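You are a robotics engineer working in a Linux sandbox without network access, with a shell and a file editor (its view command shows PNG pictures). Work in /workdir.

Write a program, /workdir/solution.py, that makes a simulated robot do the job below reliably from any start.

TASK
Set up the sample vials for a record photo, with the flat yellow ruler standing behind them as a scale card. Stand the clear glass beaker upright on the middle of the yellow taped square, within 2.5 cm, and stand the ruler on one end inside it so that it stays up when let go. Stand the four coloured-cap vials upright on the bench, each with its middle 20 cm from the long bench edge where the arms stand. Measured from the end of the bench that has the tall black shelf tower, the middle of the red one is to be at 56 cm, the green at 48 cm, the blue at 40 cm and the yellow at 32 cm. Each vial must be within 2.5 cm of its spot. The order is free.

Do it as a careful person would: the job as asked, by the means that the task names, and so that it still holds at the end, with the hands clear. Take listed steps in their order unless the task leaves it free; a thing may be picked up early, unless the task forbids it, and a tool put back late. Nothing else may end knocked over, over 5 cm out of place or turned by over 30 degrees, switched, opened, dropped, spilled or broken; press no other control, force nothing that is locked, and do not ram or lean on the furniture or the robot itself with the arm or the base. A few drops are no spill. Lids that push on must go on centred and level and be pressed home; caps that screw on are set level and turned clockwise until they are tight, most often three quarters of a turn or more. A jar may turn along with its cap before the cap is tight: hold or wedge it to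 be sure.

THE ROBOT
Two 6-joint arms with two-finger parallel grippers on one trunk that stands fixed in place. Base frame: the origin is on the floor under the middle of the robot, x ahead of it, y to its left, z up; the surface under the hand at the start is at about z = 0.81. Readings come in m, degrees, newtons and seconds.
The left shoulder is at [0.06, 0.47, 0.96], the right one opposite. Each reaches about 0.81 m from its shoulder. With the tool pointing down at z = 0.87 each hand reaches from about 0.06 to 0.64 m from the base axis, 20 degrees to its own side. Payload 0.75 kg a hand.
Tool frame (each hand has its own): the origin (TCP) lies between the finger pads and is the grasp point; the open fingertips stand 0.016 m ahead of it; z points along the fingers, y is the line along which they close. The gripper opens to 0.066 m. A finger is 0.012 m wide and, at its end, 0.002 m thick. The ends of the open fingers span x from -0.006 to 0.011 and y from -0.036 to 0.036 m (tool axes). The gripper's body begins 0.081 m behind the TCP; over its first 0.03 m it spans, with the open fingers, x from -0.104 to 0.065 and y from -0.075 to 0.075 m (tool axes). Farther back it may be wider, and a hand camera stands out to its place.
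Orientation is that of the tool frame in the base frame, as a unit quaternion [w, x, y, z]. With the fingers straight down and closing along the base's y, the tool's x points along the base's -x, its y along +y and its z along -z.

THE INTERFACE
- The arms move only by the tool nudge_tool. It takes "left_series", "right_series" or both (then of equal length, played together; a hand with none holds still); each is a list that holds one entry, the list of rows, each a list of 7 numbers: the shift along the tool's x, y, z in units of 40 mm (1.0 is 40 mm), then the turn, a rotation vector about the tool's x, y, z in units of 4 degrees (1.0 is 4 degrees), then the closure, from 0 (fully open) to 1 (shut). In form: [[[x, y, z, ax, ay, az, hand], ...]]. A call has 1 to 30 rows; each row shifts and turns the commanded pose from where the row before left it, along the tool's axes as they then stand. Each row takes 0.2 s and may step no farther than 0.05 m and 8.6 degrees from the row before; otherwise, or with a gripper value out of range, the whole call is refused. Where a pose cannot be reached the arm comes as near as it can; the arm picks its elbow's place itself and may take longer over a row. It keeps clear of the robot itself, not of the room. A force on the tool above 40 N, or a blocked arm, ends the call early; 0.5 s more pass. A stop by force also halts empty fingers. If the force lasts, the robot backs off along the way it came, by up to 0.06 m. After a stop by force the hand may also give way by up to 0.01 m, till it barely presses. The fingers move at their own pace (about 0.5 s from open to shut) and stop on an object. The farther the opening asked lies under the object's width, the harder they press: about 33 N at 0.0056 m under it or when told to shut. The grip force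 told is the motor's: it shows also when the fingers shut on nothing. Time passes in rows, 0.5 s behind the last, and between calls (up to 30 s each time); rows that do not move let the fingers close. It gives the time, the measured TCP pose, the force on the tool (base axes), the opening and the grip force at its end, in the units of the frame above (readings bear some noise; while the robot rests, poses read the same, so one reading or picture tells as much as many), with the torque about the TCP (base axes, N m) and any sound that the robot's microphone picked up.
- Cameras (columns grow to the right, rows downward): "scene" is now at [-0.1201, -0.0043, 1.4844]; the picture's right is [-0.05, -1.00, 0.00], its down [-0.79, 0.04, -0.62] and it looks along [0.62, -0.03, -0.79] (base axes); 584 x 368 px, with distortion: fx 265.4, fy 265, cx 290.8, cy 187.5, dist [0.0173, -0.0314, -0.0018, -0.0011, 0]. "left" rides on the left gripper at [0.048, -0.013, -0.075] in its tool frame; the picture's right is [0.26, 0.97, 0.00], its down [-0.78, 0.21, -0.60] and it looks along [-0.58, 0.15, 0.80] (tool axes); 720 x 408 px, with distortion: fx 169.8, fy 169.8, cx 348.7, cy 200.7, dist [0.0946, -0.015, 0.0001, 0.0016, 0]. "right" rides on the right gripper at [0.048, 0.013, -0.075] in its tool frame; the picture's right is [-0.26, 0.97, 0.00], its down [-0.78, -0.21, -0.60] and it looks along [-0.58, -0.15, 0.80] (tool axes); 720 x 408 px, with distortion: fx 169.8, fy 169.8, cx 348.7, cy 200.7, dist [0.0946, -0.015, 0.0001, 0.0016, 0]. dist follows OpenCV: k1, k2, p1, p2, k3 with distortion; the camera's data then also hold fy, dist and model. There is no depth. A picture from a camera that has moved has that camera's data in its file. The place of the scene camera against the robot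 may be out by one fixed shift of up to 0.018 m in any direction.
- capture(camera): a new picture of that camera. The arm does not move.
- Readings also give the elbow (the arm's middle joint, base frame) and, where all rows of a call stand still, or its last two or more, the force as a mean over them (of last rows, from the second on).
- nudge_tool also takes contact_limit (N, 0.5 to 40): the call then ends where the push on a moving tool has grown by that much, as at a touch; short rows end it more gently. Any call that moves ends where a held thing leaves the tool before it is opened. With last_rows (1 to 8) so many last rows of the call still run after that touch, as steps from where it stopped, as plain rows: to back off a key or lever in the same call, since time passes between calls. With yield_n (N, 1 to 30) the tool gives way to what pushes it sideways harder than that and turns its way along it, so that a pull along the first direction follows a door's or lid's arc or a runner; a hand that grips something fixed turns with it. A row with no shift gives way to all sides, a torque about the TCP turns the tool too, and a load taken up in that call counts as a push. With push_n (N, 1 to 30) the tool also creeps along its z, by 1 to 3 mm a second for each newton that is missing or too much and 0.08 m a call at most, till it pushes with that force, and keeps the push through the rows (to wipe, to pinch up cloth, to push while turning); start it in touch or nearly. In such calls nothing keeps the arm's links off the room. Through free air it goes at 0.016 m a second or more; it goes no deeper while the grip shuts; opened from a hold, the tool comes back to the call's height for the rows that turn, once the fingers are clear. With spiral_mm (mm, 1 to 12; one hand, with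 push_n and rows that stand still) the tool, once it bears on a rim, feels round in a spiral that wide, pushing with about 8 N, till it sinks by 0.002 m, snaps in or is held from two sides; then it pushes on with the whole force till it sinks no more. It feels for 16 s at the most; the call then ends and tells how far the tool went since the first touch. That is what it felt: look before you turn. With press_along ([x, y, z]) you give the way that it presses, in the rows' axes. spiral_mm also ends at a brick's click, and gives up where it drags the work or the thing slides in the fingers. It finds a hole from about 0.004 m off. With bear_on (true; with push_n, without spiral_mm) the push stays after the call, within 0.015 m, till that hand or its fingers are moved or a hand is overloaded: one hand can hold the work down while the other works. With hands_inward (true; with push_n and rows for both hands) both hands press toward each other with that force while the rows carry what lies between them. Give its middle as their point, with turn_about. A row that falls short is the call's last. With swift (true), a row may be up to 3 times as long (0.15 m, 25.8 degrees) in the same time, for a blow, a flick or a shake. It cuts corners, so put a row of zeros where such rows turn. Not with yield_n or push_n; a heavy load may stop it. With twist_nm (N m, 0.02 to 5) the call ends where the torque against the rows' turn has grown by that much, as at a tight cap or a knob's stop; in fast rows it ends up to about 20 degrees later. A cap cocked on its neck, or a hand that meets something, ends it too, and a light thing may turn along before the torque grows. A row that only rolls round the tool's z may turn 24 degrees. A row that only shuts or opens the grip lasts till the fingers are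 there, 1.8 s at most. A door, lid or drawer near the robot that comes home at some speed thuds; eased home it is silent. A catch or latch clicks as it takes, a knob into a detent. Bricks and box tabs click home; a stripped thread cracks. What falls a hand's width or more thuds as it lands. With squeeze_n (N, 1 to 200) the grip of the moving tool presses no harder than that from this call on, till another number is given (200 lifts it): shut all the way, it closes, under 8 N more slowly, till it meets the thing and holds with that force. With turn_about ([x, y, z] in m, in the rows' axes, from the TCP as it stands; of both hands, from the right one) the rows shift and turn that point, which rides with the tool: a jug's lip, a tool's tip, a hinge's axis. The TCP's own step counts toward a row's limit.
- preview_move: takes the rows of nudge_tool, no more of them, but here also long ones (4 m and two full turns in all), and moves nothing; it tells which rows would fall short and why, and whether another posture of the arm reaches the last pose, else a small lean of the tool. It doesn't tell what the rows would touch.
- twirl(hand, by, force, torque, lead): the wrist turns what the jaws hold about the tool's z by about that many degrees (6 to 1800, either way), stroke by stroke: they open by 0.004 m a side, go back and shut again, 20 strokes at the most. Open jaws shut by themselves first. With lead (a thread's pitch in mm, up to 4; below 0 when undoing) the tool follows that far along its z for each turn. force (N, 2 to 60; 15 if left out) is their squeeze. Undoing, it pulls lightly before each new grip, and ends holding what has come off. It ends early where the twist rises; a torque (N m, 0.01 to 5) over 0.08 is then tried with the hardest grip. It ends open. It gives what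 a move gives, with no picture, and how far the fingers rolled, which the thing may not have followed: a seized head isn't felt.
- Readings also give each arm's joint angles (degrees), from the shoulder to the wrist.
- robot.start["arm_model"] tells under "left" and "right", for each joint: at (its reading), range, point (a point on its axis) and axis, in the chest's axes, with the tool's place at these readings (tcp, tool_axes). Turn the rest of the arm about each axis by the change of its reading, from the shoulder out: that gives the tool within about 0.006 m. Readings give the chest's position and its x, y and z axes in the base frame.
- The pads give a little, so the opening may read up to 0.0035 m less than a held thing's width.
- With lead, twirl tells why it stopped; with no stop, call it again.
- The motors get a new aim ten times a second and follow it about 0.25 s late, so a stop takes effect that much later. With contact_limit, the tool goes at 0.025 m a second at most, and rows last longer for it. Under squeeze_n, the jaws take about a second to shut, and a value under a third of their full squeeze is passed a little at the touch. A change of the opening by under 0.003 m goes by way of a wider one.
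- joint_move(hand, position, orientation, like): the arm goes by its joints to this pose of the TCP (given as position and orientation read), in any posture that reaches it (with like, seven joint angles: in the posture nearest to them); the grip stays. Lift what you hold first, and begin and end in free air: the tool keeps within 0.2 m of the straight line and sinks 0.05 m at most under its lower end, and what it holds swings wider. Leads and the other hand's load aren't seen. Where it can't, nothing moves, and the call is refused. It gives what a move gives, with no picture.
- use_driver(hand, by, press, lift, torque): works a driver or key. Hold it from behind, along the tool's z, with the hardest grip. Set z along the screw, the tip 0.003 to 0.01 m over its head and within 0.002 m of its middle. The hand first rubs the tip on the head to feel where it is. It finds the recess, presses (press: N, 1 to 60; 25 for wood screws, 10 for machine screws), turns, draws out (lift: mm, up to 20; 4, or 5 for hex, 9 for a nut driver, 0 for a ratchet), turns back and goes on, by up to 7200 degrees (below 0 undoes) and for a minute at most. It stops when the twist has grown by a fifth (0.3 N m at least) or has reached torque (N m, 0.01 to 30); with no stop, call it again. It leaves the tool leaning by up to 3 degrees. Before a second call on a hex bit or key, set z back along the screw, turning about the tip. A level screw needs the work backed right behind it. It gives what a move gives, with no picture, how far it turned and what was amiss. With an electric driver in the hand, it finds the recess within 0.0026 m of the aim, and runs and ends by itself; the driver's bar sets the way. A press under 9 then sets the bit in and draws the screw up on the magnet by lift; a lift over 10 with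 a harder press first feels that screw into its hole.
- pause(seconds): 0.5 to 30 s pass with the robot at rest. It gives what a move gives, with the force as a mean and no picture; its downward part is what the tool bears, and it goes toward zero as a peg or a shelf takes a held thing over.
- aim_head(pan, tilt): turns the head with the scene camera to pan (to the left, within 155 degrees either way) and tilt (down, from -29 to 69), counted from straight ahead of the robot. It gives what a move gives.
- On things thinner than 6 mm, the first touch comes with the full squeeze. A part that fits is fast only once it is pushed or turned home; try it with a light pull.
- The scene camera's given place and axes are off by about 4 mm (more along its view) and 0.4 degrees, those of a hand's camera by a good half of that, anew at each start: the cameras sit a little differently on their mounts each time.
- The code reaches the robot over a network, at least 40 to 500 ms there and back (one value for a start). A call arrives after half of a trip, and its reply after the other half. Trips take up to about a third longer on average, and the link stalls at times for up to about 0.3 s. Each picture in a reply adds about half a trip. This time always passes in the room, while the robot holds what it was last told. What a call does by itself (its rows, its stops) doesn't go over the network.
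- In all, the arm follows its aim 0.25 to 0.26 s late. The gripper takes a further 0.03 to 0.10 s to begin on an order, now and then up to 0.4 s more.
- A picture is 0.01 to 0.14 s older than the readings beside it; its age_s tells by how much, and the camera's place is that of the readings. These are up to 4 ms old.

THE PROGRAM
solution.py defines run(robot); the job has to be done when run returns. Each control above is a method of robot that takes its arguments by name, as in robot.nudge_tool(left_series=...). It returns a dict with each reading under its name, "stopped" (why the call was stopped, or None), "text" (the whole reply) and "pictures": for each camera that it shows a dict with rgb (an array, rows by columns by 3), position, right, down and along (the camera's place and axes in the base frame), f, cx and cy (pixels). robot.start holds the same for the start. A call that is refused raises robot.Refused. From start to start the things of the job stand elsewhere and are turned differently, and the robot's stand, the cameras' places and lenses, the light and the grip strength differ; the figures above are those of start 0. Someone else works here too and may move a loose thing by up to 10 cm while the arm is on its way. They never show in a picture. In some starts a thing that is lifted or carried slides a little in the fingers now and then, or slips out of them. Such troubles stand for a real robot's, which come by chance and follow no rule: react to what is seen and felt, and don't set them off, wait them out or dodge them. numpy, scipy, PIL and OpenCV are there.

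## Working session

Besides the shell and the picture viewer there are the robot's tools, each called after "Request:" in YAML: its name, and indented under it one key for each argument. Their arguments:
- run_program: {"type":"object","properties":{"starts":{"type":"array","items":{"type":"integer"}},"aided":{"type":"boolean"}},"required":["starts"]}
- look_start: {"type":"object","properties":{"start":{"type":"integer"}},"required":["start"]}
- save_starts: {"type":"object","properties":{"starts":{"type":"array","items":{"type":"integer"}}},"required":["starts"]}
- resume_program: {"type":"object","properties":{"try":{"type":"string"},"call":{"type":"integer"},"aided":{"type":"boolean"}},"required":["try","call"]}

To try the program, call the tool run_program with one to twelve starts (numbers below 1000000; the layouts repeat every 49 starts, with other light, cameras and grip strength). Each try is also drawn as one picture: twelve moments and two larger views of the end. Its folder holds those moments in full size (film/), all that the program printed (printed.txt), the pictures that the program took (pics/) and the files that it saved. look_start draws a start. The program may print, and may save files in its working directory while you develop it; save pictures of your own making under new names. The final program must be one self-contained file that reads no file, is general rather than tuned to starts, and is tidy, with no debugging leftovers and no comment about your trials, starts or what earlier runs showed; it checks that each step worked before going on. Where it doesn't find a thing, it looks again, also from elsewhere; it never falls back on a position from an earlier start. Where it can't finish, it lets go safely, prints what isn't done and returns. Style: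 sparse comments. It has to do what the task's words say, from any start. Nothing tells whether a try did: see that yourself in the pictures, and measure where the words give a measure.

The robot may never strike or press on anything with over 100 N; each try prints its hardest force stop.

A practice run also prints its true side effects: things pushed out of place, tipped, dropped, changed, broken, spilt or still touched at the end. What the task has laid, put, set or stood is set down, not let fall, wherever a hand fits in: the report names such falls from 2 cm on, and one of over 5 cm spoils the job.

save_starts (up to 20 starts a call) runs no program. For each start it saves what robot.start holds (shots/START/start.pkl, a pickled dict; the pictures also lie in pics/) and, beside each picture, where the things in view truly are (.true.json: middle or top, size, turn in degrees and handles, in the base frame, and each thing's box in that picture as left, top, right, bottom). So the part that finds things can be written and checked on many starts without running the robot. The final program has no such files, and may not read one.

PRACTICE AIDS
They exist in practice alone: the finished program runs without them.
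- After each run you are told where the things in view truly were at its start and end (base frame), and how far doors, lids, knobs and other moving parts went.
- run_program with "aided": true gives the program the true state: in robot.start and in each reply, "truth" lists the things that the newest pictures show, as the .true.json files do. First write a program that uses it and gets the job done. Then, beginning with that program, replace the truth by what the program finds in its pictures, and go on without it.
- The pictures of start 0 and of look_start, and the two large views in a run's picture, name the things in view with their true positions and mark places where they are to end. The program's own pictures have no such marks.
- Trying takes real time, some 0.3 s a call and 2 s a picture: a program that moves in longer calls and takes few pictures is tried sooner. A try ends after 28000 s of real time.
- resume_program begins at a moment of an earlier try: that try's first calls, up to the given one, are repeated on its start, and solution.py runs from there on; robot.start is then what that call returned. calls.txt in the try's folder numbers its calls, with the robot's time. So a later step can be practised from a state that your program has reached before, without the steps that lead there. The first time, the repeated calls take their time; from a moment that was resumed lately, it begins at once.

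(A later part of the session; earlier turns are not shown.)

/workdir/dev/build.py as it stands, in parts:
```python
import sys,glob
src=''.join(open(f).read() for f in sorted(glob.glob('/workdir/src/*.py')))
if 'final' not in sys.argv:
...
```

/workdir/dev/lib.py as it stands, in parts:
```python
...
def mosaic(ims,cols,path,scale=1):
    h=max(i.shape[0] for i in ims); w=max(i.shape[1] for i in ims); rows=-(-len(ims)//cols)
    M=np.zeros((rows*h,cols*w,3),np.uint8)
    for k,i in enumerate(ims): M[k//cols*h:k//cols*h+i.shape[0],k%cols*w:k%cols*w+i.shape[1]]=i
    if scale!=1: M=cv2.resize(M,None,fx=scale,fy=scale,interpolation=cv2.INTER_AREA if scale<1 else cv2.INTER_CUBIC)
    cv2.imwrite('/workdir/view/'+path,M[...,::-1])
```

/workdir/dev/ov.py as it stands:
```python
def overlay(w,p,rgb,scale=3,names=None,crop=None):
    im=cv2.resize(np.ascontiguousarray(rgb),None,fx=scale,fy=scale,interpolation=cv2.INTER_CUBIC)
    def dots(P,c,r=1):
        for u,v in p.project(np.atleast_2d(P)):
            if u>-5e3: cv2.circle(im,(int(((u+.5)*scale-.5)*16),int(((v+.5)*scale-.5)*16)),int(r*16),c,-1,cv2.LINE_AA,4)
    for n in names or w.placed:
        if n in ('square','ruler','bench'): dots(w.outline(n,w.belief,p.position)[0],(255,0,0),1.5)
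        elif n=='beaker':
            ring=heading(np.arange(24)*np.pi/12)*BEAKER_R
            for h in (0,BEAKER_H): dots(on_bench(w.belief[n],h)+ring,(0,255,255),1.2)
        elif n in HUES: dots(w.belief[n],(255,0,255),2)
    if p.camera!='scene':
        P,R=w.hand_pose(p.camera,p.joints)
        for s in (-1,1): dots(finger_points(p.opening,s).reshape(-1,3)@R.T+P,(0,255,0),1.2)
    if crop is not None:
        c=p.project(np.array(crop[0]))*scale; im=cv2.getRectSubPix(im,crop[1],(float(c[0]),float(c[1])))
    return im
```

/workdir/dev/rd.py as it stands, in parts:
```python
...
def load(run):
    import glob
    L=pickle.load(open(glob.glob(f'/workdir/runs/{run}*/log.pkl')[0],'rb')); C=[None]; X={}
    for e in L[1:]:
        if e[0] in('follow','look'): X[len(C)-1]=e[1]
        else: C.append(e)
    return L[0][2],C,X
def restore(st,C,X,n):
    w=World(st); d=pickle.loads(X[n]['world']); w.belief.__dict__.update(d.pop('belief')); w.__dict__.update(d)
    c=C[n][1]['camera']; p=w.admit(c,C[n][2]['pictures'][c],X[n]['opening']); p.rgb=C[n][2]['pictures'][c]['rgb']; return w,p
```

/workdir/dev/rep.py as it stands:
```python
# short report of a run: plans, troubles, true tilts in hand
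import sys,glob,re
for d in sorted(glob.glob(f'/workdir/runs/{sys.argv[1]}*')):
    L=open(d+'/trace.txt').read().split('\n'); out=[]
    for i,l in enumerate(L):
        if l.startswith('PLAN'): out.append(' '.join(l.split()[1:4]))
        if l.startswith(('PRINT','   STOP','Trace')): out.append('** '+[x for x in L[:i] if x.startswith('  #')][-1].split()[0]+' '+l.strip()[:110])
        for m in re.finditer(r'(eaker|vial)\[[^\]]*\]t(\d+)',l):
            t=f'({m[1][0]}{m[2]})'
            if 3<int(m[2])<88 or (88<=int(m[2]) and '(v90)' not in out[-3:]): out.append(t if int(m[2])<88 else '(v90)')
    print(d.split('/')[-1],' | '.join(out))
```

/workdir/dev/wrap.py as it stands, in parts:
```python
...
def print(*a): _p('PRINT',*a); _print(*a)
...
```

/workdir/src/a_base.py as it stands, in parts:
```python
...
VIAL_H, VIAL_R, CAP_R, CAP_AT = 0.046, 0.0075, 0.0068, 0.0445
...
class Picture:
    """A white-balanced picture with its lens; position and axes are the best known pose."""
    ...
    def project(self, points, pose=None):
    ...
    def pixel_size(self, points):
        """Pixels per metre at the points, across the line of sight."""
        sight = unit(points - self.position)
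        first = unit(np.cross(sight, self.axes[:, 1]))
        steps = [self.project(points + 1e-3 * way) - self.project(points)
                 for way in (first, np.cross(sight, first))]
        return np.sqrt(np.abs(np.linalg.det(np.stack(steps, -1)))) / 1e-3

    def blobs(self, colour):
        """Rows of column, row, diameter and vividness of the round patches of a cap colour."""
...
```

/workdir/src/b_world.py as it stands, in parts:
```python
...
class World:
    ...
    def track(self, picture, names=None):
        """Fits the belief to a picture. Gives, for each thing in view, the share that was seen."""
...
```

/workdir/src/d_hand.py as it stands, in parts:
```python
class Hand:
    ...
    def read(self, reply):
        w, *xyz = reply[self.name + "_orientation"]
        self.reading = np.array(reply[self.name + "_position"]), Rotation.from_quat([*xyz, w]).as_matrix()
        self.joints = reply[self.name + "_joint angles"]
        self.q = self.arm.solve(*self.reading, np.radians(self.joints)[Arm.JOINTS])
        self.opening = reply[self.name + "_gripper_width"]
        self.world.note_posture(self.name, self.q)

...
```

Request:
run_program:
  starts: [51,53,55,56,58,60,63,65]
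  aided: true

```text
start 51: the program ran to its end; ended at 598 s after 309 calls; force stops 0; side effects: sample tipped; picture: runs/017_start51/film.png
truly, at the start (base frame, m): sample vial middle [0.354, 0.255, 0.833], turned 163.0 degrees; black bench top [0.588, 0.215, 0.81], turned -90.0 degrees; sample vial middle [0.446, 0.254, 0.833], turned -156.0 degrees; lab beaker middle [0.506, -0.064, 0.857], turned 179.0 degrees; yellow taped square top [0.542, 0.04, 0.81], turned -90.0 degrees; ruler middle [0.301, 0.104, 0.811], turned -90.0 degrees; sample vial middle [0.335, -0.216, 0.833], turned 83.0 degrees; sample vial middle [0.424, -0.209, 0.833], turned -143.0 degrees; microplate lid middle [0.542, 0.153, 0.823], turned -90.0 degrees; microplate middle [0.542, 0.153, 0.817], turned -90.0 degrees
truly, at the end (base frame, m): sample vial middle [0.438, 0.164, 0.833], turned 150.0 degrees; black bench top [0.588, 0.215, 0.81], turned -90.0 degrees; sample vial middle [0.443, 0.112, 0.817], turned -150.0 degrees; lab beaker middle [0.545, 0.042, 0.857], turned -155.0 degrees; yellow taped square top [0.542, 0.04, 0.81], turned -90.0 degrees; ruler middle [0.593, 0.028, 0.951], turned -16.0 degrees; sample vial middle [0.436, 0.006, 0.833], turned 116.0 degrees; sample vial middle [0.432, -0.073, 0.833], turned -138.0 degrees; vial rack middle [0.555, 0.323, 0.824], turned -90.0 degrees; microplate middle [0.55, 0.498, 0.817], turned -88.0 degrees; twenty gram test weight middle [0.55, 0.639, 0.827], turned -90.0 degrees; microplate lid middle [0.542, 0.153, 0.823], turned -90.0 degrees; microplate middle [0.542, 0.153, 0.817], turned -90.0 degrees; fifty gram test weight middle [0.55, 0.67, 0.831], turned -90.0 degrees; test weight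 stand middle [0.55, 0.673, 0.818], turned -90.0 degrees
truly, parts that move: front clamp jaw slides from -1 (shut) to 3 (open) mm: -1.1 at the start, -1.1 to -1.1 on the way, -1.1 at the end; rear clamp jaw slides from -1 (shut) to 3 (open) mm: -1.1 at the start, -1.1 to -1.1 on the way, -1.1 at the end; clamp valve turns from 0 (shut) to 90 (open) degrees: 0 at the start, 0 to 0 on the way, 0 at the end; air pump switch turns from 0 (shut) to 90 (open) degrees: 0 at the start, 0 to 0 on the way, 0 at the end; emergency stop slides from 0 (shut) to 6 (open) mm: 0 at the start, 0 to 0 on the way, 0 at the end; shaker heat dial turns from -60 (shut) to 60 (open) degrees: -60 at the start, -60 to -60 on the way, -60 at the end
beaker: the left hand has no proper hold of it
ruler: it is not in the hand as it was
green: the left hand has no proper hold of it
green: it is not where it was
green: it is not where it was
green: it is not where it was
green: it is not where it was
green: it is not where it was
not in place: green vial

start 53: the program ran to its end; ended at 640 s after 311 calls; force stops 0; side effects: none; picture: runs/017_start53/film.png
truly, at the start (base frame, m): sample vial middle [0.427, 0.249, 0.833], turned -91.0 degrees; black bench top [0.588, 0.165, 0.81], turned -90.0 degrees; sample vial middle [0.507, 0.209, 0.833], turned -56.0 degrees; lab beaker middle [0.637, -0.193, 0.857], turned -141.0 degrees; yellow taped square top [0.542, -0.01, 0.81], turned -90.0 degrees; ruler middle [0.349, -0.081, 0.811], turned 91.0 degrees; sample vial middle [0.394, -0.225, 0.833], turned 134.0 degrees; sample vial middle [0.482, -0.214, 0.833], turned -26.0 degrees; microplate lid middle [0.594, 0.14, 0.823], turned -90.0 degrees; microplate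 middle [0.594, 0.14, 0.817], turned -90.0 degrees
truly, at the end (base frame, m): sample vial middle [0.439, 0.117, 0.833], turned -102.0 degrees; black bench top [0.588, 0.165, 0.81], turned -90.0 degrees; sample vial middle [0.44, 0.037, 0.833], turned -95.0 degrees; lab beaker middle [0.543, 0.001, 0.857], turned -125.0 degrees; yellow taped square top [0.542, -0.01, 0.81], turned -90.0 degrees; ruler middle [0.59, 0.023, 0.95], turned 25.0 degrees; sample vial middle [0.437, -0.041, 0.833], turned 146.0 degrees; sample vial middle [0.437, -0.115, 0.833], turned 80.0 degrees; microplate middle [0.602, 0.485, 0.817], turned -88.0 degrees; vial rack middle [0.607, 0.31, 0.824], turned -90.0 degrees; twenty gram test weight middle [0.602, 0.626, 0.827], turned -90.0 degrees
truly, parts that move: front clamp jaw slides from -1 (shut) to 3 (open) mm: -1.1 at the start, -1.1 to -1.1 on the way, -1.1 at the end; rear clamp jaw slides from -1 (shut) to 3 (open) mm: -1.1 at the start, -1.1 to -1.1 on the way, -1.1 at the end; clamp valve turns from 0 (shut) to 90 (open) degrees: 0 at the start, 0 to 0 on the way, 0 at the end; air pump switch turns from 0 (shut) to 90 (open) degrees: 0 at the start, 0 to 0 on the way, 0 at the end; emergency stop slides from 0 (shut) to 6 (open) mm: 0 at the start, 0 to 0 on the way, 0 at the end; shaker heat dial turns from -60 (shut) to 60 (open) degrees: -60 at the start, -60 to -60 on the way, -60 at the end
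beaker: the right hand has no proper hold of it
ruler: it is not in the hand as it was
ruler: it is not where it was
yellow: the right hand has no proper hold of it
everything is in place

start 55: the program ran to its end; ended at 466 s after 238 calls; force stops 0; side effects: none; picture: runs/017_start55/film.png
truly, at the start (base frame, m): sample vial middle [0.382, 0.286, 0.833], turned 29.0 degrees; black bench top [0.588, 0.215, 0.81], turned -90.0 degrees; sample vial middle [0.46, 0.238, 0.833], turned 5.0 degrees; lab beaker middle [0.456, -0.114, 0.857], turned -166.0 degrees; yellow taped square top [0.542, 0.04, 0.81], turned -90.0 degrees; ruler middle [0.313, 0.072, 0.811], turned 87.0 degrees; sample vial middle [0.35, -0.231, 0.833], turned 59.0 degrees; sample vial middle [0.42, -0.252, 0.833], turned -55.0 degrees; microplate lid middle [0.542, 0.159, 0.823], turned -90.0 degrees; microplate middle [0.542, 0.159, 0.817], turned -90.0 degrees
truly, at the end (base frame, m): sample vial middle [0.437, 0.163, 0.833], turned 7.0 degrees; black bench top [0.588, 0.215, 0.81], turned -90.0 degrees; sample vial middle [0.438, 0.084, 0.833], turned -11.0 degrees; lab beaker middle [0.535, 0.045, 0.857], turned -138.0 degrees; yellow taped square top [0.542, 0.04, 0.81], turned -90.0 degrees; ruler middle [0.583, 0.03, 0.951], turned 164.0 degrees; sample vial middle [0.435, 0.008, 0.833], turned 96.0 degrees; sample vial middle [0.435, -0.073, 0.833], turned -29.0 degrees; vial rack middle [0.555, 0.329, 0.824], turned -90.0 degrees; microplate middle [0.55, 0.504, 0.817], turned -88.0 degrees; twenty gram test weight middle [0.55, 0.645, 0.827], turned -90.0 degrees; microplate lid middle [0.542, 0.159, 0.823], turned -90.0 degrees; microplate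 middle [0.542, 0.159, 0.817], turned -90.0 degrees; test weight stand middle [0.55, 0.679, 0.818], turned -90.0 degrees
truly, parts that move: front clamp jaw slides from -1 (shut) to 3 (open) mm: -1.1 at the start, -1.1 to -1.1 on the way, -1.1 at the end; rear clamp jaw slides from -1 (shut) to 3 (open) mm: -1.1 at the start, -1.1 to -1.1 on the way, -1.1 at the end; clamp valve turns from 0 (shut) to 90 (open) degrees: 0 at the start, 0 to 0 on the way, 0 at the end; air pump switch turns from 0 (shut) to 90 (open) degrees: 0 at the start, 0 to 0 on the way, 0 at the end; emergency stop slides from 0 (shut) to 6 (open) mm: 0 at the start, 0 to 0 on the way, 0 at the end
beaker: the right hand has no proper hold of it
ruler: it is not in the hand as it was
green: the left hand has no proper hold of it
everything is in place

start 56: the program ran to its end; ended at 428 s after 221 calls; force stops 0; side effects: none; picture: runs/017_start56/film.png
truly, at the start (base frame, m): sample vial middle [0.379, 0.201, 0.833], turned 93.0 degrees; black bench top [0.588, 0.165, 0.81], turned -90.0 degrees; sample vial middle [0.445, 0.21, 0.833], turned -135.0 degrees; lab beaker middle [0.623, -0.271, 0.857], turned 0.0 degrees; yellow taped square top [0.542, -0.01, 0.81], turned -90.0 degrees; ruler middle [0.305, 0.013, 0.811], turned 108.0 degrees; sample vial middle [0.361, -0.282, 0.833], turned 168.0 degrees; sample vial middle [0.45, -0.279, 0.833], turned -43.0 degrees; microplate lid middle [0.542, 0.102, 0.823], turned -90.0 degrees; microplate middle [0.542, 0.102, 0.817], turned -90.0 degrees; vial rack middle [0.555, 0.272, 0.824], turned -90.0 degrees
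truly, at the end (base frame, m): sample vial middle [0.437, 0.114, 0.833], turned 90.0 degrees; black bench top [0.588, 0.165, 0.81], turned -90.0 degrees; sample vial middle [0.44, 0.033, 0.833], turned 179.0 degrees; lab beaker middle [0.548, -0.004, 0.857], turned 36.0 degrees; yellow taped square top [0.542, -0.01, 0.81], turned -90.0 degrees; ruler middle [0.598, -0.021, 0.951], turned 159.0 degrees; sample vial middle [0.436, -0.043, 0.833], turned -151.0 degrees; sample vial middle [0.436, -0.123, 0.833], turned -31.0 degrees; microplate middle [0.55, 0.447, 0.817], turned -88.0 degrees; vial rack middle [0.555, 0.272, 0.824], turned -90.0 degrees; twenty gram test weight middle [0.55, 0.588, 0.827], turned -90.0 degrees; fifty gram test weight middle [0.55, 0.619, 0.831], turned -90.0 degrees; test weight stand middle [0.55, 0.622, 0.818], turned -90.0 degrees; hundred gram test weight middle [0.55, 0.654, 0.835], turned -90.0 degrees
truly, parts that move: front clamp jaw slides from -1 (shut) to 3 (open) mm: -1.1 at the start, -1.1 to -1.1 on the way, -1.1 at the end; rear clamp jaw slides from -1 (shut) to 3 (open) mm: -1.1 at the start, -1.1 to -1.1 on the way, -1.1 at the end; clamp valve turns from 0 (shut) to 90 (open) degrees: 0 at the start, 0 to 0 on the way, 0 at the end; air pump switch turns from 0 (shut) to 90 (open) degrees: 0 at the start, 0 to 0 on the way, 0 at the end; emergency stop slides from 0 (shut) to 6 (open) mm: 0 at the start, 0 to 0 on the way, 0 at the end
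beaker: the right hand has no proper hold of it
ruler: it is not in the hand as it was
everything is in place

start 58: the program ran to its end; ended at 815 s after 344 calls; force stops 0; side effects: sample tipped; picture: runs/017_start58/film.png
truly, at the start (base frame, m): sample vial middle [0.412, 0.223, 0.833], turned -15.0 degrees; black bench top [0.588, 0.165, 0.81], turned -90.0 degrees; sample vial middle [0.464, 0.208, 0.833], turned -66.0 degrees; lab beaker middle [0.493, -0.164, 0.857], turned 84.0 degrees; yellow taped square top [0.542, -0.01, 0.81], turned -90.0 degrees; ruler middle [0.341, -0.008, 0.811], turned -107.0 degrees; sample vial middle [0.402, -0.254, 0.833], turned -3.0 degrees; sample vial middle [0.485, -0.276, 0.833], turned -23.0 degrees; microplate lid middle [0.571, 0.14, 0.823], turned -90.0 degrees; microplate middle [0.571, 0.14, 0.817], turned -90.0 degrees
truly, at the end (base frame, m): sample vial middle [0.436, 0.112, 0.833], turned -24.0 degrees; black bench top [0.588, 0.165, 0.81], turned -90.0 degrees; sample vial middle [0.434, 0.035, 0.817], turned -141.0 degrees; lab beaker middle [0.546, -0.004, 0.857], turned 92.0 degrees; yellow taped square top [0.542, -0.01, 0.81], turned -90.0 degrees; ruler middle [0.593, -0.023, 0.951], turned -24.0 degrees; sample vial middle [0.436, -0.045, 0.833], turned 13.0 degrees; sample vial middle [0.436, -0.125, 0.833], turned -32.0 degrees; microplate middle [0.579, 0.485, 0.817], turned -88.0 degrees; vial rack middle [0.584, 0.31, 0.824], turned -90.0 degrees; twenty gram test weight middle [0.579, 0.626, 0.827], turned -90.0 degrees; fifty gram test weight middle [0.579, 0.657, 0.831], turned -90.0 degrees
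truly, parts that move: front clamp jaw slides from -1 (shut) to 3 (open) mm: -1.1 at the start, -1.1 to -1.1 on the way, -1.1 at the end; clamp valve turns from 0 (shut) to 90 (open) degrees: 0 at the start, 0 to 0 on the way, 0 at the end; rear clamp jaw slides from -1 (shut) to 3 (open) mm: -1.1 at the start, -1.1 to -1.1 on the way, -1.1 at the end; air pump switch turns from 0 (shut) to 90 (open) degrees: 0 at the start, 0 to 0 on the way, 0 at the end; emergency stop slides from 0 (shut) to 6 (open) mm: 0 at the start, 0 to 0 on the way, 0 at the end; shaker heat dial turns from -60 (shut) to 60 (open) degrees: -60 at the start, -60 to -60 on the way, -60 at the end
beaker: the right hand has no proper hold of it
ruler: the right arm was stopped: stopped in row 6 (right hand): the held thing left the tool; the commanded pose is now the measured one
ruler: the right arm was stopped: stopped in row 24 (right hand): the held thing left the tool; the commanded pose is now the measured one
green: it is not where it was
green: it is not where it was
green: it is not where it was
green: it is not where it was
green: it is not where it was
green: it is not where it was
not in place: green vial

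start 60: the program ran to its end; ended at 500 s after 255 calls; force stops 1, the hardest at 40 N; side effects: none; picture: runs/017_start60/film.png
truly, at the start (base frame, m): sample vial middle [0.427, 0.046, 0.833], turned 111.0 degrees; black bench top [0.588, 0.015, 0.81], turned -90.0 degrees; sample vial middle [0.496, 0.038, 0.833], turned 172.0 degrees; lab beaker middle [0.707, -0.234, 0.857], turned 55.0 degrees; yellow taped square top [0.542, -0.16, 0.81], turned -90.0 degrees; ruler middle [0.336, -0.241, 0.811], turned -85.0 degrees; sample vial middle [0.404, -0.378, 0.833], turned 61.0 degrees; sample vial middle [0.486, -0.378, 0.833], turned 44.0 degrees; microplate lid middle [0.604, -0.01, 0.823], turned -90.0 degrees; microplate middle [0.604, -0.01, 0.817], turned -90.0 degrees; vial rack middle [0.617, 0.16, 0.824], turned -90.0 degrees
truly, at the end (base frame, m): sample vial middle [0.437, -0.035, 0.833], turned 93.0 degrees; black bench top [0.588, 0.015, 0.81], turned -90.0 degrees; sample vial middle [0.439, -0.113, 0.833], turned 112.0 degrees; lab beaker middle [0.542, -0.159, 0.857], turned 75.0 degrees; yellow taped square top [0.542, -0.16, 0.81], turned -90.0 degrees; ruler middle [0.593, -0.158, 0.952], turned 179.0 degrees; sample vial middle [0.436, -0.195, 0.833], turned 107.0 degrees; sample vial middle [0.439, -0.273, 0.833], turned 72.0 degrees; twenty gram test weight middle [0.612, 0.476, 0.827], turned -90.0 degrees; fifty gram test weight middle [0.612, 0.507, 0.831], turned -90.0 degrees; microplate middle [0.612, 0.335, 0.817], turned -88.0 degrees; hundred gram test weight middle [0.612, 0.542, 0.835], turned -90.0 degrees; test weight stand middle [0.612, 0.51, 0.818], turned -90.0 degrees
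truly, parts that move: front clamp jaw slides from -1 (shut) to 3 (open) mm: -1.1 at the start, -1.1 to -1.1 on the way, -1.1 at the end; rear clamp jaw slides from -1 (shut) to 3 (open) mm: -1.1 at the start, -1.1 to -1.1 on the way, -1.1 at the end; clamp valve turns from 0 (shut) to 90 (open) degrees: 0 at the start, 0 to 0 on the way, 0 at the end; emergency stop slides from 0 (shut) to 6 (open) mm: 0 at the start, 0 to 0 on the way, 0 at the end; air pump switch turns from 0 (shut) to 90 (open) degrees: 0 at the start, 0 to 0 on the way, 0 at the end
beaker: the right hand has no proper hold of it
ruler: it is not in the hand as it was
yellow: the right arm was stopped: stopped in row 8 (right hand): the force on the tool passed its limit at 40 N (the readings are from after the stop); the commanded pose is now the measured one
everything is in place

start 63: the program ran to its end; ended at 1253 s after 567 calls; force stops 0; side effects: sample tipped; picture: runs/017_start63/film.png
truly, at the start (base frame, m): sample vial middle [0.424, 0.185, 0.833], turned 17.0 degrees; black bench top [0.588, 0.165, 0.81], turned -90.0 degrees; sample vial middle [0.487, 0.149, 0.833], turned 153.0 degrees; lab beaker middle [0.601, -0.265, 0.857], turned 146.0 degrees; yellow taped square top [0.542, -0.01, 0.81], turned -90.0 degrees; ruler middle [0.328, 0.019, 0.811], turned -105.0 degrees; sample vial middle [0.385, -0.295, 0.833], turned 115.0 degrees; sample vial middle [0.458, -0.267, 0.833], turned -27.0 degrees; microplate lid middle [0.585, 0.14, 0.823], turned -90.0 degrees; microplate middle [0.585, 0.14, 0.817], turned -90.0 degrees
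truly, at the end (base frame, m): sample vial middle [0.436, 0.114, 0.833], turned 12.0 degrees; black bench top [0.588, 0.165, 0.81], turned -90.0 degrees; sample vial middle [0.437, 0.035, 0.833], turned 146.0 degrees; lab beaker middle [0.541, -0.008, 0.857], turned 145.0 degrees; yellow taped square top [0.542, -0.01, 0.81], turned -90.0 degrees; ruler middle [0.587, 0.014, 0.951], turned -156.0 degrees; sample vial middle [0.437, -0.042, 0.833], turned 158.0 degrees; sample vial middle [0.438, -0.14, 0.817], turned 1.0 degrees; microplate middle [0.593, 0.485, 0.817], turned -88.0 degrees; vial rack middle [0.598, 0.31, 0.824], turned -90.0 degrees; twenty gram test weight middle [0.593, 0.626, 0.827], turned -90.0 degrees
truly, parts that move: front clamp jaw slides from -1 (shut) to 3 (open) mm: -1.1 at the start, -1.1 to -1.1 on the way, -1.1 at the end; rear clamp jaw slides from -1 (shut) to 3 (open) mm: -1.1 at the start, -1.1 to -1.1 on the way, -1.1 at the end; clamp valve turns from 0 (shut) to 90 (open) degrees: 0 at the start, 0 to 0 on the way, 0 at the end; air pump switch turns from 0 (shut) to 90 (open) degrees: 0 at the start, 0 to 0 on the way, 0 at the end; emergency stop slides from 0 (shut) to 6 (open) mm: 0 at the start, 0 to 0 on the way, 0 at the end; shaker heat dial turns from -60 (shut) to 60 (open) degrees: -60 at the start, -60 to -60 on the way, -60 at the end; shaker speed dial turns from -60 (shut) to 60 (open) degrees: -60 at the start, -60 to -60 on the way, -60 at the end
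beaker: the right hand has no proper hold of it
ruler: it is not where it was
ruler: it is not in the hand as it was
yellow: the right hand has no proper hold of it
yellow: it is not where it was
yellow: it is not where it was
yellow: it is not where it was
yellow: it is not where it was
yellow: it is not where it was
blue: it is not where it was
blue: it is not where it was
blue: the right hand has no proper hold of it
blue: it is not where it was
blue: it is not where it was
blue: it is not where it was
not in place: yellow vial

start 65: the program ran to its end; ended at 695 s after 328 calls; force stops 0; side effects: sample tipped; sample vial was let fall 2 cm into its place; picture: runs/017_start65/film.png
truly, at the start (base frame, m): sample vial middle [0.391, 0.291, 0.833], turned -92.0 degrees; black bench top [0.588, 0.215, 0.81], turned -90.0 degrees; sample vial middle [0.476, 0.267, 0.833], turned -78.0 degrees; lab beaker middle [0.519, -0.028, 0.857], turned 124.0 degrees; yellow taped square top [0.542, 0.04, 0.81], turned -90.0 degrees; ruler middle [0.318, 0.029, 0.811], turned -63.0 degrees; sample vial middle [0.364, -0.141, 0.833], turned -29.0 degrees; sample vial middle [0.444, -0.163, 0.833], turned -139.0 degrees; microplate lid middle [0.569, 0.19, 0.823], turned -90.0 degrees; microplate middle [0.569, 0.19, 0.817], turned -90.0 degrees
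truly, at the end (base frame, m): sample vial middle [0.439, 0.165, 0.833], turned -56.0 degrees; black bench top [0.588, 0.215, 0.81], turned -90.0 degrees; sample vial middle [0.474, 0.174, 0.817], turned -136.0 degrees; lab beaker middle [0.55, 0.035, 0.857], turned 153.0 degrees; yellow taped square top [0.542, 0.04, 0.81], turned -90.0 degrees; ruler middle [0.597, 0.021, 0.952], turned -15.0 degrees; sample vial middle [0.44, 0.004, 0.833], turned 1.0 degrees; sample vial middle [0.441, -0.076, 0.833], turned 97.0 degrees; vial rack middle [0.582, 0.36, 0.824], turned -90.0 degrees; microplate middle [0.577, 0.535, 0.817], turned -88.0 degrees; microplate lid middle [0.569, 0.19, 0.823], turned -90.0 degrees; microplate middle [0.569, 0.19, 0.817], turned -90.0 degrees
truly, parts that move: front clamp jaw slides from -1 (shut) to 3 (open) mm: -1.1 at the start, -1.1 to -1.1 on the way, -1.1 at the end; rear clamp jaw slides from -1 (shut) to 3 (open) mm: -1.1 at the start, -1.1 to -1.1 on the way, -1.1 at the end; clamp valve turns from 0 (shut) to 90 (open) degrees: 0 at the start, 0 to 0 on the way, 0 at the end; air pump switch turns from 0 (shut) to 90 (open) degrees: 0 at the start, 0 to 0 on the way, 0 at the end; emergency stop slides from 0 (shut) to 6 (open) mm: 0 at the start, 0 to 0 on the way, 0 at the end
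beaker: the left hand has no proper hold of it
ruler: it is not in the hand as it was
yellow: the right hand has no proper hold of it
green: the left hand has no proper hold of it
green: it is not where it was
green: it is not where it was
not in place: green vial
```

```bash
cd /workdir/dev; python3 rep.py 017 | cut -c1-900; for s in 51 58; do echo == $s; grep -n -A200 'DROP green' ../runs/017_start$s/trace.txt | grep -E 'SURVEY|PLAN|PRINT|see' | head -24 | cut -c1-230; done
```

```text
017_start51 be:l c6.1 t56 | (e13) | ** #26 PRINT beaker: the left hand has no proper hold of it | be:l c4.4 t56 | ru:l c1.0 t4 | ** #77 PRINT ruler: it is not in the hand as it was | ru:l c0.9 t4 | bl:r c0.6 t35 | ye:r c0.0 t20 | (v7) | gr:l c0.0 t20 | ** #189 PRINT green: the left hand has no proper hold of it | (v90) | gr:l c0.1 t20 | ** #199 PRINT green: it is not where it was | gr:l c0.2 t20 | (v90) | ** #209 PRINT green: it is not where it was | re:l c0.2 t20 | gr:l c6.0 t23 | (v90) | ** #242 PRINT green: it is not where it was | gr:l c5.8 t23 | ** #249 PRINT green: it is not where it was | (v90) | gr:l c5.9 t23 | ** #256 PRINT green: it is not where it was | NONE | (v90) | NONE | NONE | NONE | ** #300 PRINT not in place: green vial
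017_start53 be:r c4.0 t50 | ** #24 PRINT beaker: the right hand has no proper hold of it | be:r c4.2 t56 | ru:r c2.7 t4 | ** #73 PRINT ruler: it is not in the hand as it was | ru:r c4.7 t20 | ** #89 PRINT ruler: it is not where it was | ru:r c4.9 t20 | ru:r c2.6 t4 | bl:r c0.2 t20 | ye:r c0.0 t20 | ** #192 PRINT yellow: the right hand has no proper hold of it | (v90) | ye:r c3.7 t20 | ye:r c2.4 t46 | gr:l c0.1 t28 | re:l c0.0 t20 | NONE | ** #311 PRINT everything is in place
017_start55 be:r c7.2 t56 | ** #24 PRINT beaker: the right hand has no proper hold of it | ru:l c1.0 t4 | ** #50 PRINT ruler: it is not in the hand as it was | ru:l c4.8 t20 | ru:l c0.9 t4 | bl:r c0.6 t35 | ye:r c0.0 t20 | gr:l c0.0 t20 | ** #184 PRINT green: the left hand has no proper hold of it | gr:l c0.0 t20 | re:l c0.1 t20 | NONE | ** #238 PRINT everything is in place
017_start56 be:r c4.0 t50 | ** #26 PRINT beaker: the right hand has no proper hold of it | be:r c4.0 t50 | ru:l c3.2 t8 | ** #77 PRINT ruler: it is not in the hand as it was | ru:l c3.4 t8 | bl:r c0.3 t20 | ye:r c0.0 t20 | (v6) | gr:l c0.2 t28 | re:l c0.0 t20 | NONE | ** #221 PRINT everything is in place
017_start58 be:r c4.1 t50 | ** #24 PRINT beaker: the right hand has no proper hold of it | be:r c3.9 t50 | ru:r c3.4 t8 | ** #66 STOP time_s: 164.8 | ** #66 PRINT ruler: the right arm was stopped: stopped in row 6 (right hand): the held thing left the tool; the comma | ru:r c3.4 t8 | ** #87 STOP time_s: 218.8 | ** #87 PRINT ruler: the right arm was stopped: stopped in row 24 (right hand): the held thing left the tool; the comm | ru:l c6.1 t12 | bl:r c0.1 t20 | ye:r c0.0 t20 | gr:l c0.2 t28 | (v17) | (v90) | gr:l c0.6 t20 | ** #211 PRINT green: it is not where it was | gr:l c0.6 t20 | (v90) | ** #221 PRINT green: it is not where it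 was | gr:l c0.5 t20 | ** #231 PRINT green: it is not where it was | (v90) | re:l c0.0 t20 | gr:l c1.3 t20 | ** #271 PRINT green: it is not where it was | (v90) | gr:l c1.2 t20 | ** #281 PRINT green: it is not where it was | gr:l c1.2 t20 | (v90) | ** #297 PRINT
017_start60 be:r c6.2 t56 | ** #27 PRINT beaker: the right hand has no proper hold of it | be:r c1.9 t43 | ru:r c0.6 t0 | ** #76 PRINT ruler: it is not in the hand as it was | ru:r c4.5 t12 | bl:r c0.1 t20 | ye:r c0.0 t20 | ** #160 STOP time_s: 325.2 | ** #160 PRINT yellow: the right arm was stopped: stopped in row 8 (right hand): the force on the tool passed its limit | ye:r c0.0 t20 | gr:r c3.8 t40 | (v6) | re:r c0.9 t40 | NONE | ** #255 PRINT everything is in place
017_start63 be:r c3.8 t50 | ** #24 PRINT beaker: the right hand has no proper hold of it | be:r c3.6 t50 | ru:r c3.5 t8 | ** #64 PRINT ruler: it is not where it was | ru:r c2.1 t8 | ** #89 PRINT ruler: it is not in the hand as it was | ru:r c5.3 t12 | bl:r c0.2 t20 | ye:r c0.0 t20 | ** #166 PRINT yellow: the right hand has no proper hold of it | (v90) | ye:r c5.5 t20 | ** #176 PRINT yellow: it is not where it was | ye:r c5.5 t20 | (v90) | ** #186 PRINT yellow: it is not where it was | gr:l c0.1 t28 | re:l c0.0 t20 | (v90) | ye:r c5.5 t20 | ** #249 PRINT yellow: it is not where it was | ye:r c5.5 t20 | (v90) | ** #259 PRINT yellow: it is not where it was | ye:r c5.5 t20 | ** #269 PRINT yellow: it is not where it was | (v90) | NONE | NONE | bl:r c6.7 t46 | (v90) | ** #308 PRINT blue: it is not where it was | NONE | NONE | (v90) | bl:r c6.4 t34 | ** #350 PRINT blue: it is not where it was |
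017_start65 be:l c5.2 t56 | (e4) | ** #26 PRINT beaker: the left hand has no proper hold of it | be:l c4.5 t56 | (e8) | (e8) | ru:l c1.7 t4 | ** #75 PRINT ruler: it is not in the hand as it was | ru:l c4.0 t12 | bl:r c0.6 t35 | ye:r c0.0 t20 | ** #153 PRINT yellow: the right hand has no proper hold of it | (v90) | ye:r c0.3 t20 | ye:r c3.0 t46 | gr:l c0.0 t20 | ** #234 PRINT green: the left hand has no proper hold of it | (v90) | gr:l c0.1 t20 | ** #244 PRINT green: it is not where it was | gr:l c0.1 t20 | (v90) | ** #257 PRINT green: it is not where it was | re:l c0.8 t20 | NONE | (v90) | NONE | NONE | NONE | ** #328 PRINT not in place: green vial
== 51
288-PRINT green: the left hand has no proper hold of it
294-  #195 see scene sq0.9 ru1.0 be1.0 re1.0 ye1.0 gr1.0 bl1.0
296-  #196 see right sq1.0 ru1.0 be1.0 re1.0 ye1.0 gr1.0 bl1.0
298-  #197 see left sq0.6 ru1.0 be0.7 re1.0 ye1.0 gr1.0 bl1.0
299-  #195 see scene ru1.0
300-  #196 see right ru1.0
301-  #197 see left ru1.0
302-SURVEY t=393 bea[546.  45.] ben[ 237. -393.] blu[436.   8.] gre[454.  96.]L red[354. 257.] rul[593.  30. 952.] squ[543.  42.] yel[432. -71.] ruler [-16.1 -61.2  -4. ] benchyaw 0.2
303-PLAN gr:l c0.1 t20 y-2 r457 y-17 r473
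306-  #199 see left sq0.7 ru1.0 gr0.0
307-PRINT green: it is not where it was
313-  #205 see scene sq0.9 ru1.0 be1.0 re1.0 ye1.0 gr1.0 bl1.0
315-  #206 see right sq1.0 ru1.0 be1.0 re1.0 ye1.0 gr1.0 bl1.0
317-  #207 see left sq0.6 ru1.0 be0.7 re1.0 ye1.0 gr1.0 bl1.0
318-  #205 see scene ru1.0
319-  #206 see right ru1.0
320-  #207 see left ru1.0
321-SURVEY t=416 bea[546.  44.] ben[ 236. -393.] blu[436.   8.] gre[453.  96.]L red[354. 257.] rul[593.  30. 952.] squ[543.  42.] yel[432. -71.] ruler [-16.1 -61.2  -3.6] benchyaw 0.2
322-PLAN gr:l c0.2 t20 y-33 r472 y-17 r473
325-  #209 see left sq0.6 ru0.9 be0.2 ye1.0 gr0.0 bl1.0
326-PRINT green: it is not where it was
332-  #215 see scene sq0.9 ru1.0 be1.0 re1.0 ye1.0 gr1.0 bl1.0
334-  #216 see right sq1.0 ru1.0 be1.0 re1.0 ye1.0 gr1.0 bl1.0
336-  #217 see left sq0.6 ru1.0 be0.7 re1.0 ye1.0 gr1.0 bl1.0
== 58
325-  #196 see left sq0.9 be0.6
336-  #207 see scene sq1.0 ru1.0 be1.0 re1.0 ye1.0 gr1.0 bl1.0
338-  #208 see right sq1.0 ru1.0 be0.9 re1.0 ye0.0 gr0.0 bl1.0
340-  #209 see left sq1.0 ru1.0 be0.7 re1.0 ye1.0 gr0.0 bl1.0
341-  #207 see scene ru1.0
342-  #208 see right ru1.0
343-  #209 see left ru1.0
344-SURVEY t=496 bea[552.  -5.] ben[ 234. -449.] blu[436. -49.] gre[450.  15.]L red[414. 221.] rul[594. -27. 952.] squ[544. -14.] yel[ 437. -129.] ruler [-23.1 -61.   -1.3] benchyaw -0.2
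345-PLAN gr:l c0.6 t20 y5 r513 y-17 r472
348-  #211 see left sq0.8 ru1.0 gr0.0
349-PRINT green: it is not where it was
355-  #217 see scene sq1.0 ru1.0 be1.0 re1.0 ye1.0 gr1.0 bl1.0
357-  #218 see right sq1.0 ru1.0 be0.9 re1.0 ye0.0 gr1.0 bl1.0
359-  #219 see left sq1.0 ru1.0 be0.7 re1.0 ye1.0 gr0.0 bl1.0
360-  #217 see scene ru1.0
361-  #218 see right ru1.0
362-  #219 see left ru1.0
363-SURVEY t=522 bea[552.  -5.] ben[ 234. -448.] blu[436. -49.] gre[448.  16.]L red[414. 221.] rul[594. -27. 952.] squ[543. -14.] yel[ 437. -129.] ruler [-23.1 -60.9  -0.9] benchyaw -0.2
364-PLAN gr:l c0.6 t20 y-11 r513 y-17 r472
367-  #221 see left sq0.8 ru1.0 be0.4 gr0.0 bl1.0
368-PRINT green: it is not where it was
374-  #227 see scene sq1.0 ru1.0 be1.0 re1.0 ye1.0 gr1.0 bl1.0
376-  #228 see right sq1.0 ru1.0 be1.0 re1.0 ye0.0 gr1.0 bl1.0
378-  #229 see left sq1.0 ru1.0 be0.7 re1.0 ye1.0 gr0.0 bl1.0
```

```bash
cd /workdir/dev; cat rd.py; cat > z.py <<'E'
# crops around a base-frame point: z.py scale half RUN:n:x,y,z ...
import sys,glob,cv2
exec(open('rd.py').read())
exec(''.join(open(f).read() for f in sorted(glob.glob('/workdir/src/*.py'))))
sc,half=int(sys.argv[1]),int(sys.argv[2]); ims=[]; cache={}
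for a in sys.argv[3:]:
    run,ns,p=a.split(':')
    if run not in cache: cache={run:load(run)}
    st,C,X=cache[run]
    for n in ns.split(','):
        (cam,d),=C[int(n)][2]['pictures'].items(); P=Picture(cam,d)
        w=pickle.loads([x for x in X[int(n)] if x[0]=='look'][0][1]['world']) if 0 else None
        u,v=P.project(np.array([float(t) for t in p.split(',')])/1e3).round().astype(int)
        im=np.pad(d['rgb'],((200,200),(200,200),(0,0)))[v+200-half:v+200+half,u+200-half:u+200+half]
        im=cv2.resize(im,None,fx=sc,fy=sc,interpolation=cv2.INTER_CUBIC); cv2.putText(im,n+cam[0],(5,20),0,.7,(0,255,0),2); ims.append(im)
mosaic(ims,4,'a.png',1)
E
python3 z.py 4 40 017_start51:195,196,197,199:445,105,817 017_start58:207,208,209,211:440,30,817; grep -n -A300 'DROP yellow' ../runs/017_start63/trace.txt | grep -E 'SURVEY|PLAN|PRINT|see' | head -12 | cut -c1-230;  grep -n -A300 'DROP green' ../runs/017_start65/trace.txt | grep -E 'SURVEY|PLAN|PRINT|see' | head -12 | cut -c1-230
```

```text
import sys,pickle
exec(open('../src/a_base.py').read()+open('../src/b_world.py').read()+open('../src/c_plan.py').read()); exec(open('ov.py').read())
from lib import mosaic
np.set_printoptions(precision=1,suppress=True,linewidth=200)
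def load(run):
    import glob
    L=pickle.load(open(glob.glob(f'/workdir/runs/{run}*/log.pkl')[0],'rb')); C=[None]; X={}
    for e in L[1:]:
        if e[0] in('follow','look'): X[len(C)-1]=e[1]
        else: C.append(e)
    return L[0][2],C,X
def restore(st,C,X,n):
    w=World(st); d=pickle.loads(X[n]['world']); w.belief.__dict__.update(d.pop('belief')); w.__dict__.update(d)
    c=C[n][1]['camera']; p=w.admit(c,C[n][2]['pictures'][c],X[n]['opening']); p.rgb=C[n][2]['pictures'][c]['rgb']; return w,p
265-PRINT yellow: the right hand has no proper hold of it
271-  #172 see scene sq1.0 ru1.0 be1.0 re1.0 ye1.0 gr1.0 bl1.0
273-  #173 see right sq0.9 ru0.6 be1.0 re1.0 ye1.0 gr0.0 bl1.0
275-  #174 see left sq1.0 ru1.0 be0.6 re1.0 ye1.0 gr1.0 bl1.0
276-  #172 see scene ru1.0
277-  #173 see right ru0.6
278-  #174 see left ru1.0
279-SURVEY t=398 bea[541. -18.] ben[ 228. -450.] blu[437. -50.] gre[491. 140.] red[429. 177.] rul[589.   3. 951.] squ[544. -21.] yel[ 439. -123.]L ruler [ 22.9 -60.9  -0.2] benchyaw -1.2
280-PLAN ye:r c5.5 t20 y49 r462 y-140 r528
283-  #176 see right sq0.8 ru0.7 be0.6 re1.0 ye0.0 gr1.0 bl1.0
284-PRINT yellow: it is not where it was
290-  #182 see scene sq1.0 ru1.0 be1.0 re1.0 ye1.0 gr1.0 bl1.0
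355-PRINT green: the left hand has no proper hold of it
361-  #240 see scene sq0.9 ru1.0 be1.0 re1.0 ye1.0 gr1.0 bl1.0
363-  #241 see right sq1.0 ru1.0 be1.0 re1.0 ye0.0 gr1.0 bl1.0
365-  #242 see left sq1.0 ru1.0 be0.6 re1.0 ye1.0 gr1.0 bl1.0
366-  #240 see scene ru1.0
367-  #241 see right ru1.0
368-  #242 see left ru1.0
369-SURVEY t=514 bea[555.  34.] ben[ 237. -394.] blu[443.   2.] gre[493. 157.]L red[397. 290.] rul[601.  18. 952.] squ[546.  38.] yel[445. -77.] ruler [-15.9 -61.6   0.8] benchyaw -0.3
370-PLAN gr:l c0.1 t20 y-10 r449 y-17 r473
373-  #244 see left sq0.9 ru0.9 gr0.0
374-PRINT green: it is not where it was
380-  #250 see scene sq0.9 ru1.0 be1.0 re1.0 ye1.0 gr1.0 bl1.0
```

View /workdir/view/a.png

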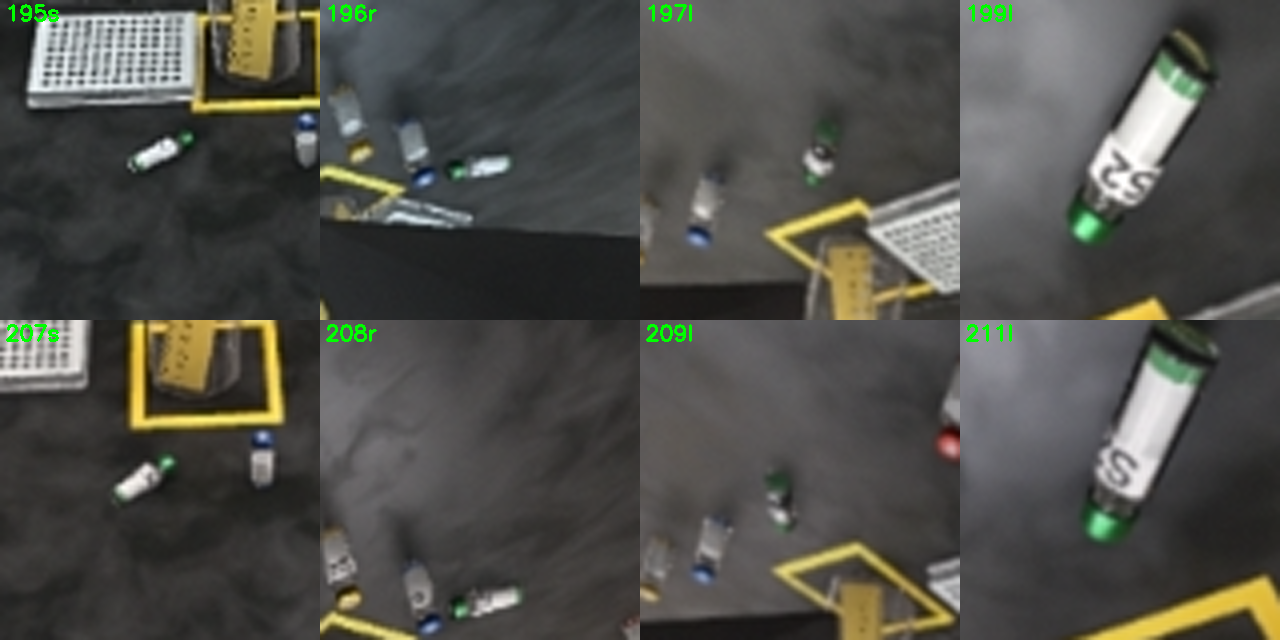

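```bash
cd /workdir/dev; cat > b1.py <<'E'
exec(open('rd.py').read())
for a in sys.argv[1:]:
    run,ns,c=a.split(':'); st,C,X=load(run)
    for n in ns.split(','):
        w,p=restore(st,C,X,int(n)); cap=w.belief[c]; sc=p.pixel_size(cap)
        b=p.blobs(c); px=p.project(cap); d=np.linalg.norm(b[:,:2]-px,axis=1)
        print(run,n,'cap',cap*1e3,'px',px,'expect %.1f'%(2*CAP_R*sc+.8),'blobs',b[d<70].tolist() and b[d<70].round(2).tolist(), w.track(p).get(c))
E
python3 b1.py 017_start51:199,209:green 017_start58:211,221:green 017_start63:176,186:yellow 017_start65:244:green;  python3 z.py 4 40 017_start63:172,173,174,176:438,-140,817 017_start65:240,241,242,244:474,174,817
```

```text
017_start51 199 cap [453.6  96.1 818.3] px [344.1 138.4] expect 14.7 blobs [[365.91, 102.37, 9.93, 0.22], [343.36, 138.99, 7.9, 0.39]] 0.0
017_start51 209 cap [453.3  96.  818.3] px [349.7 140.2] expect 14.7 blobs [[349.97, 88.95, 9.41, 0.15], [350.0, 97.33, 9.71, 0.24], [349.76, 140.76, 8.1, 0.39]] 0.0
017_start58 211 cap [450.   14.8 817.5] px [345.2 156.9] expect 14.9 blobs [[361.67, 117.56, 9.8, 0.25], [344.29, 157.06, 8.14, 0.38]] 0.0
017_start58 221 cap [448.1  15.5 818. ] px [344.2 152.3] expect 14.9 blobs [[347.09, 102.51, 9.74, 0.14], [345.59, 111.43, 9.57, 0.25], [341.58, 153.83, 8.21, 0.38]] 0.0
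017_start63 176 cap [ 439.3 -123.1  818.3] px [349.1 137.8] expect 14.8 blobs [[337.68, 87.8, 9.51, 0.31], [339.34, 96.7, 9.74, 0.33], [351.01, 138.77, 5.97, 0.49], [343.74, 139.86, 5.75, 0.56]] 0.0
017_start63 186 cap [ 439.2 -123.1  818.2] px [351.5 139.6] expect 15.0 blobs [[341.45, 87.63, 9.57, 0.31], [342.46, 96.67, 9.87, 0.32], [353.82, 139.42, 6.86, 0.5], [346.59, 140.75, 5.86, 0.54]] 0.0
017_start65 244 cap [493.  157.4 818.2] px [347.7 138.7] expect 14.8 blobs [[359.91, 89.4, 5.64, 0.13], [360.27, 97.8, 9.34, 0.25], [347.33, 138.97, 8.21, 0.41]] 0.0
```

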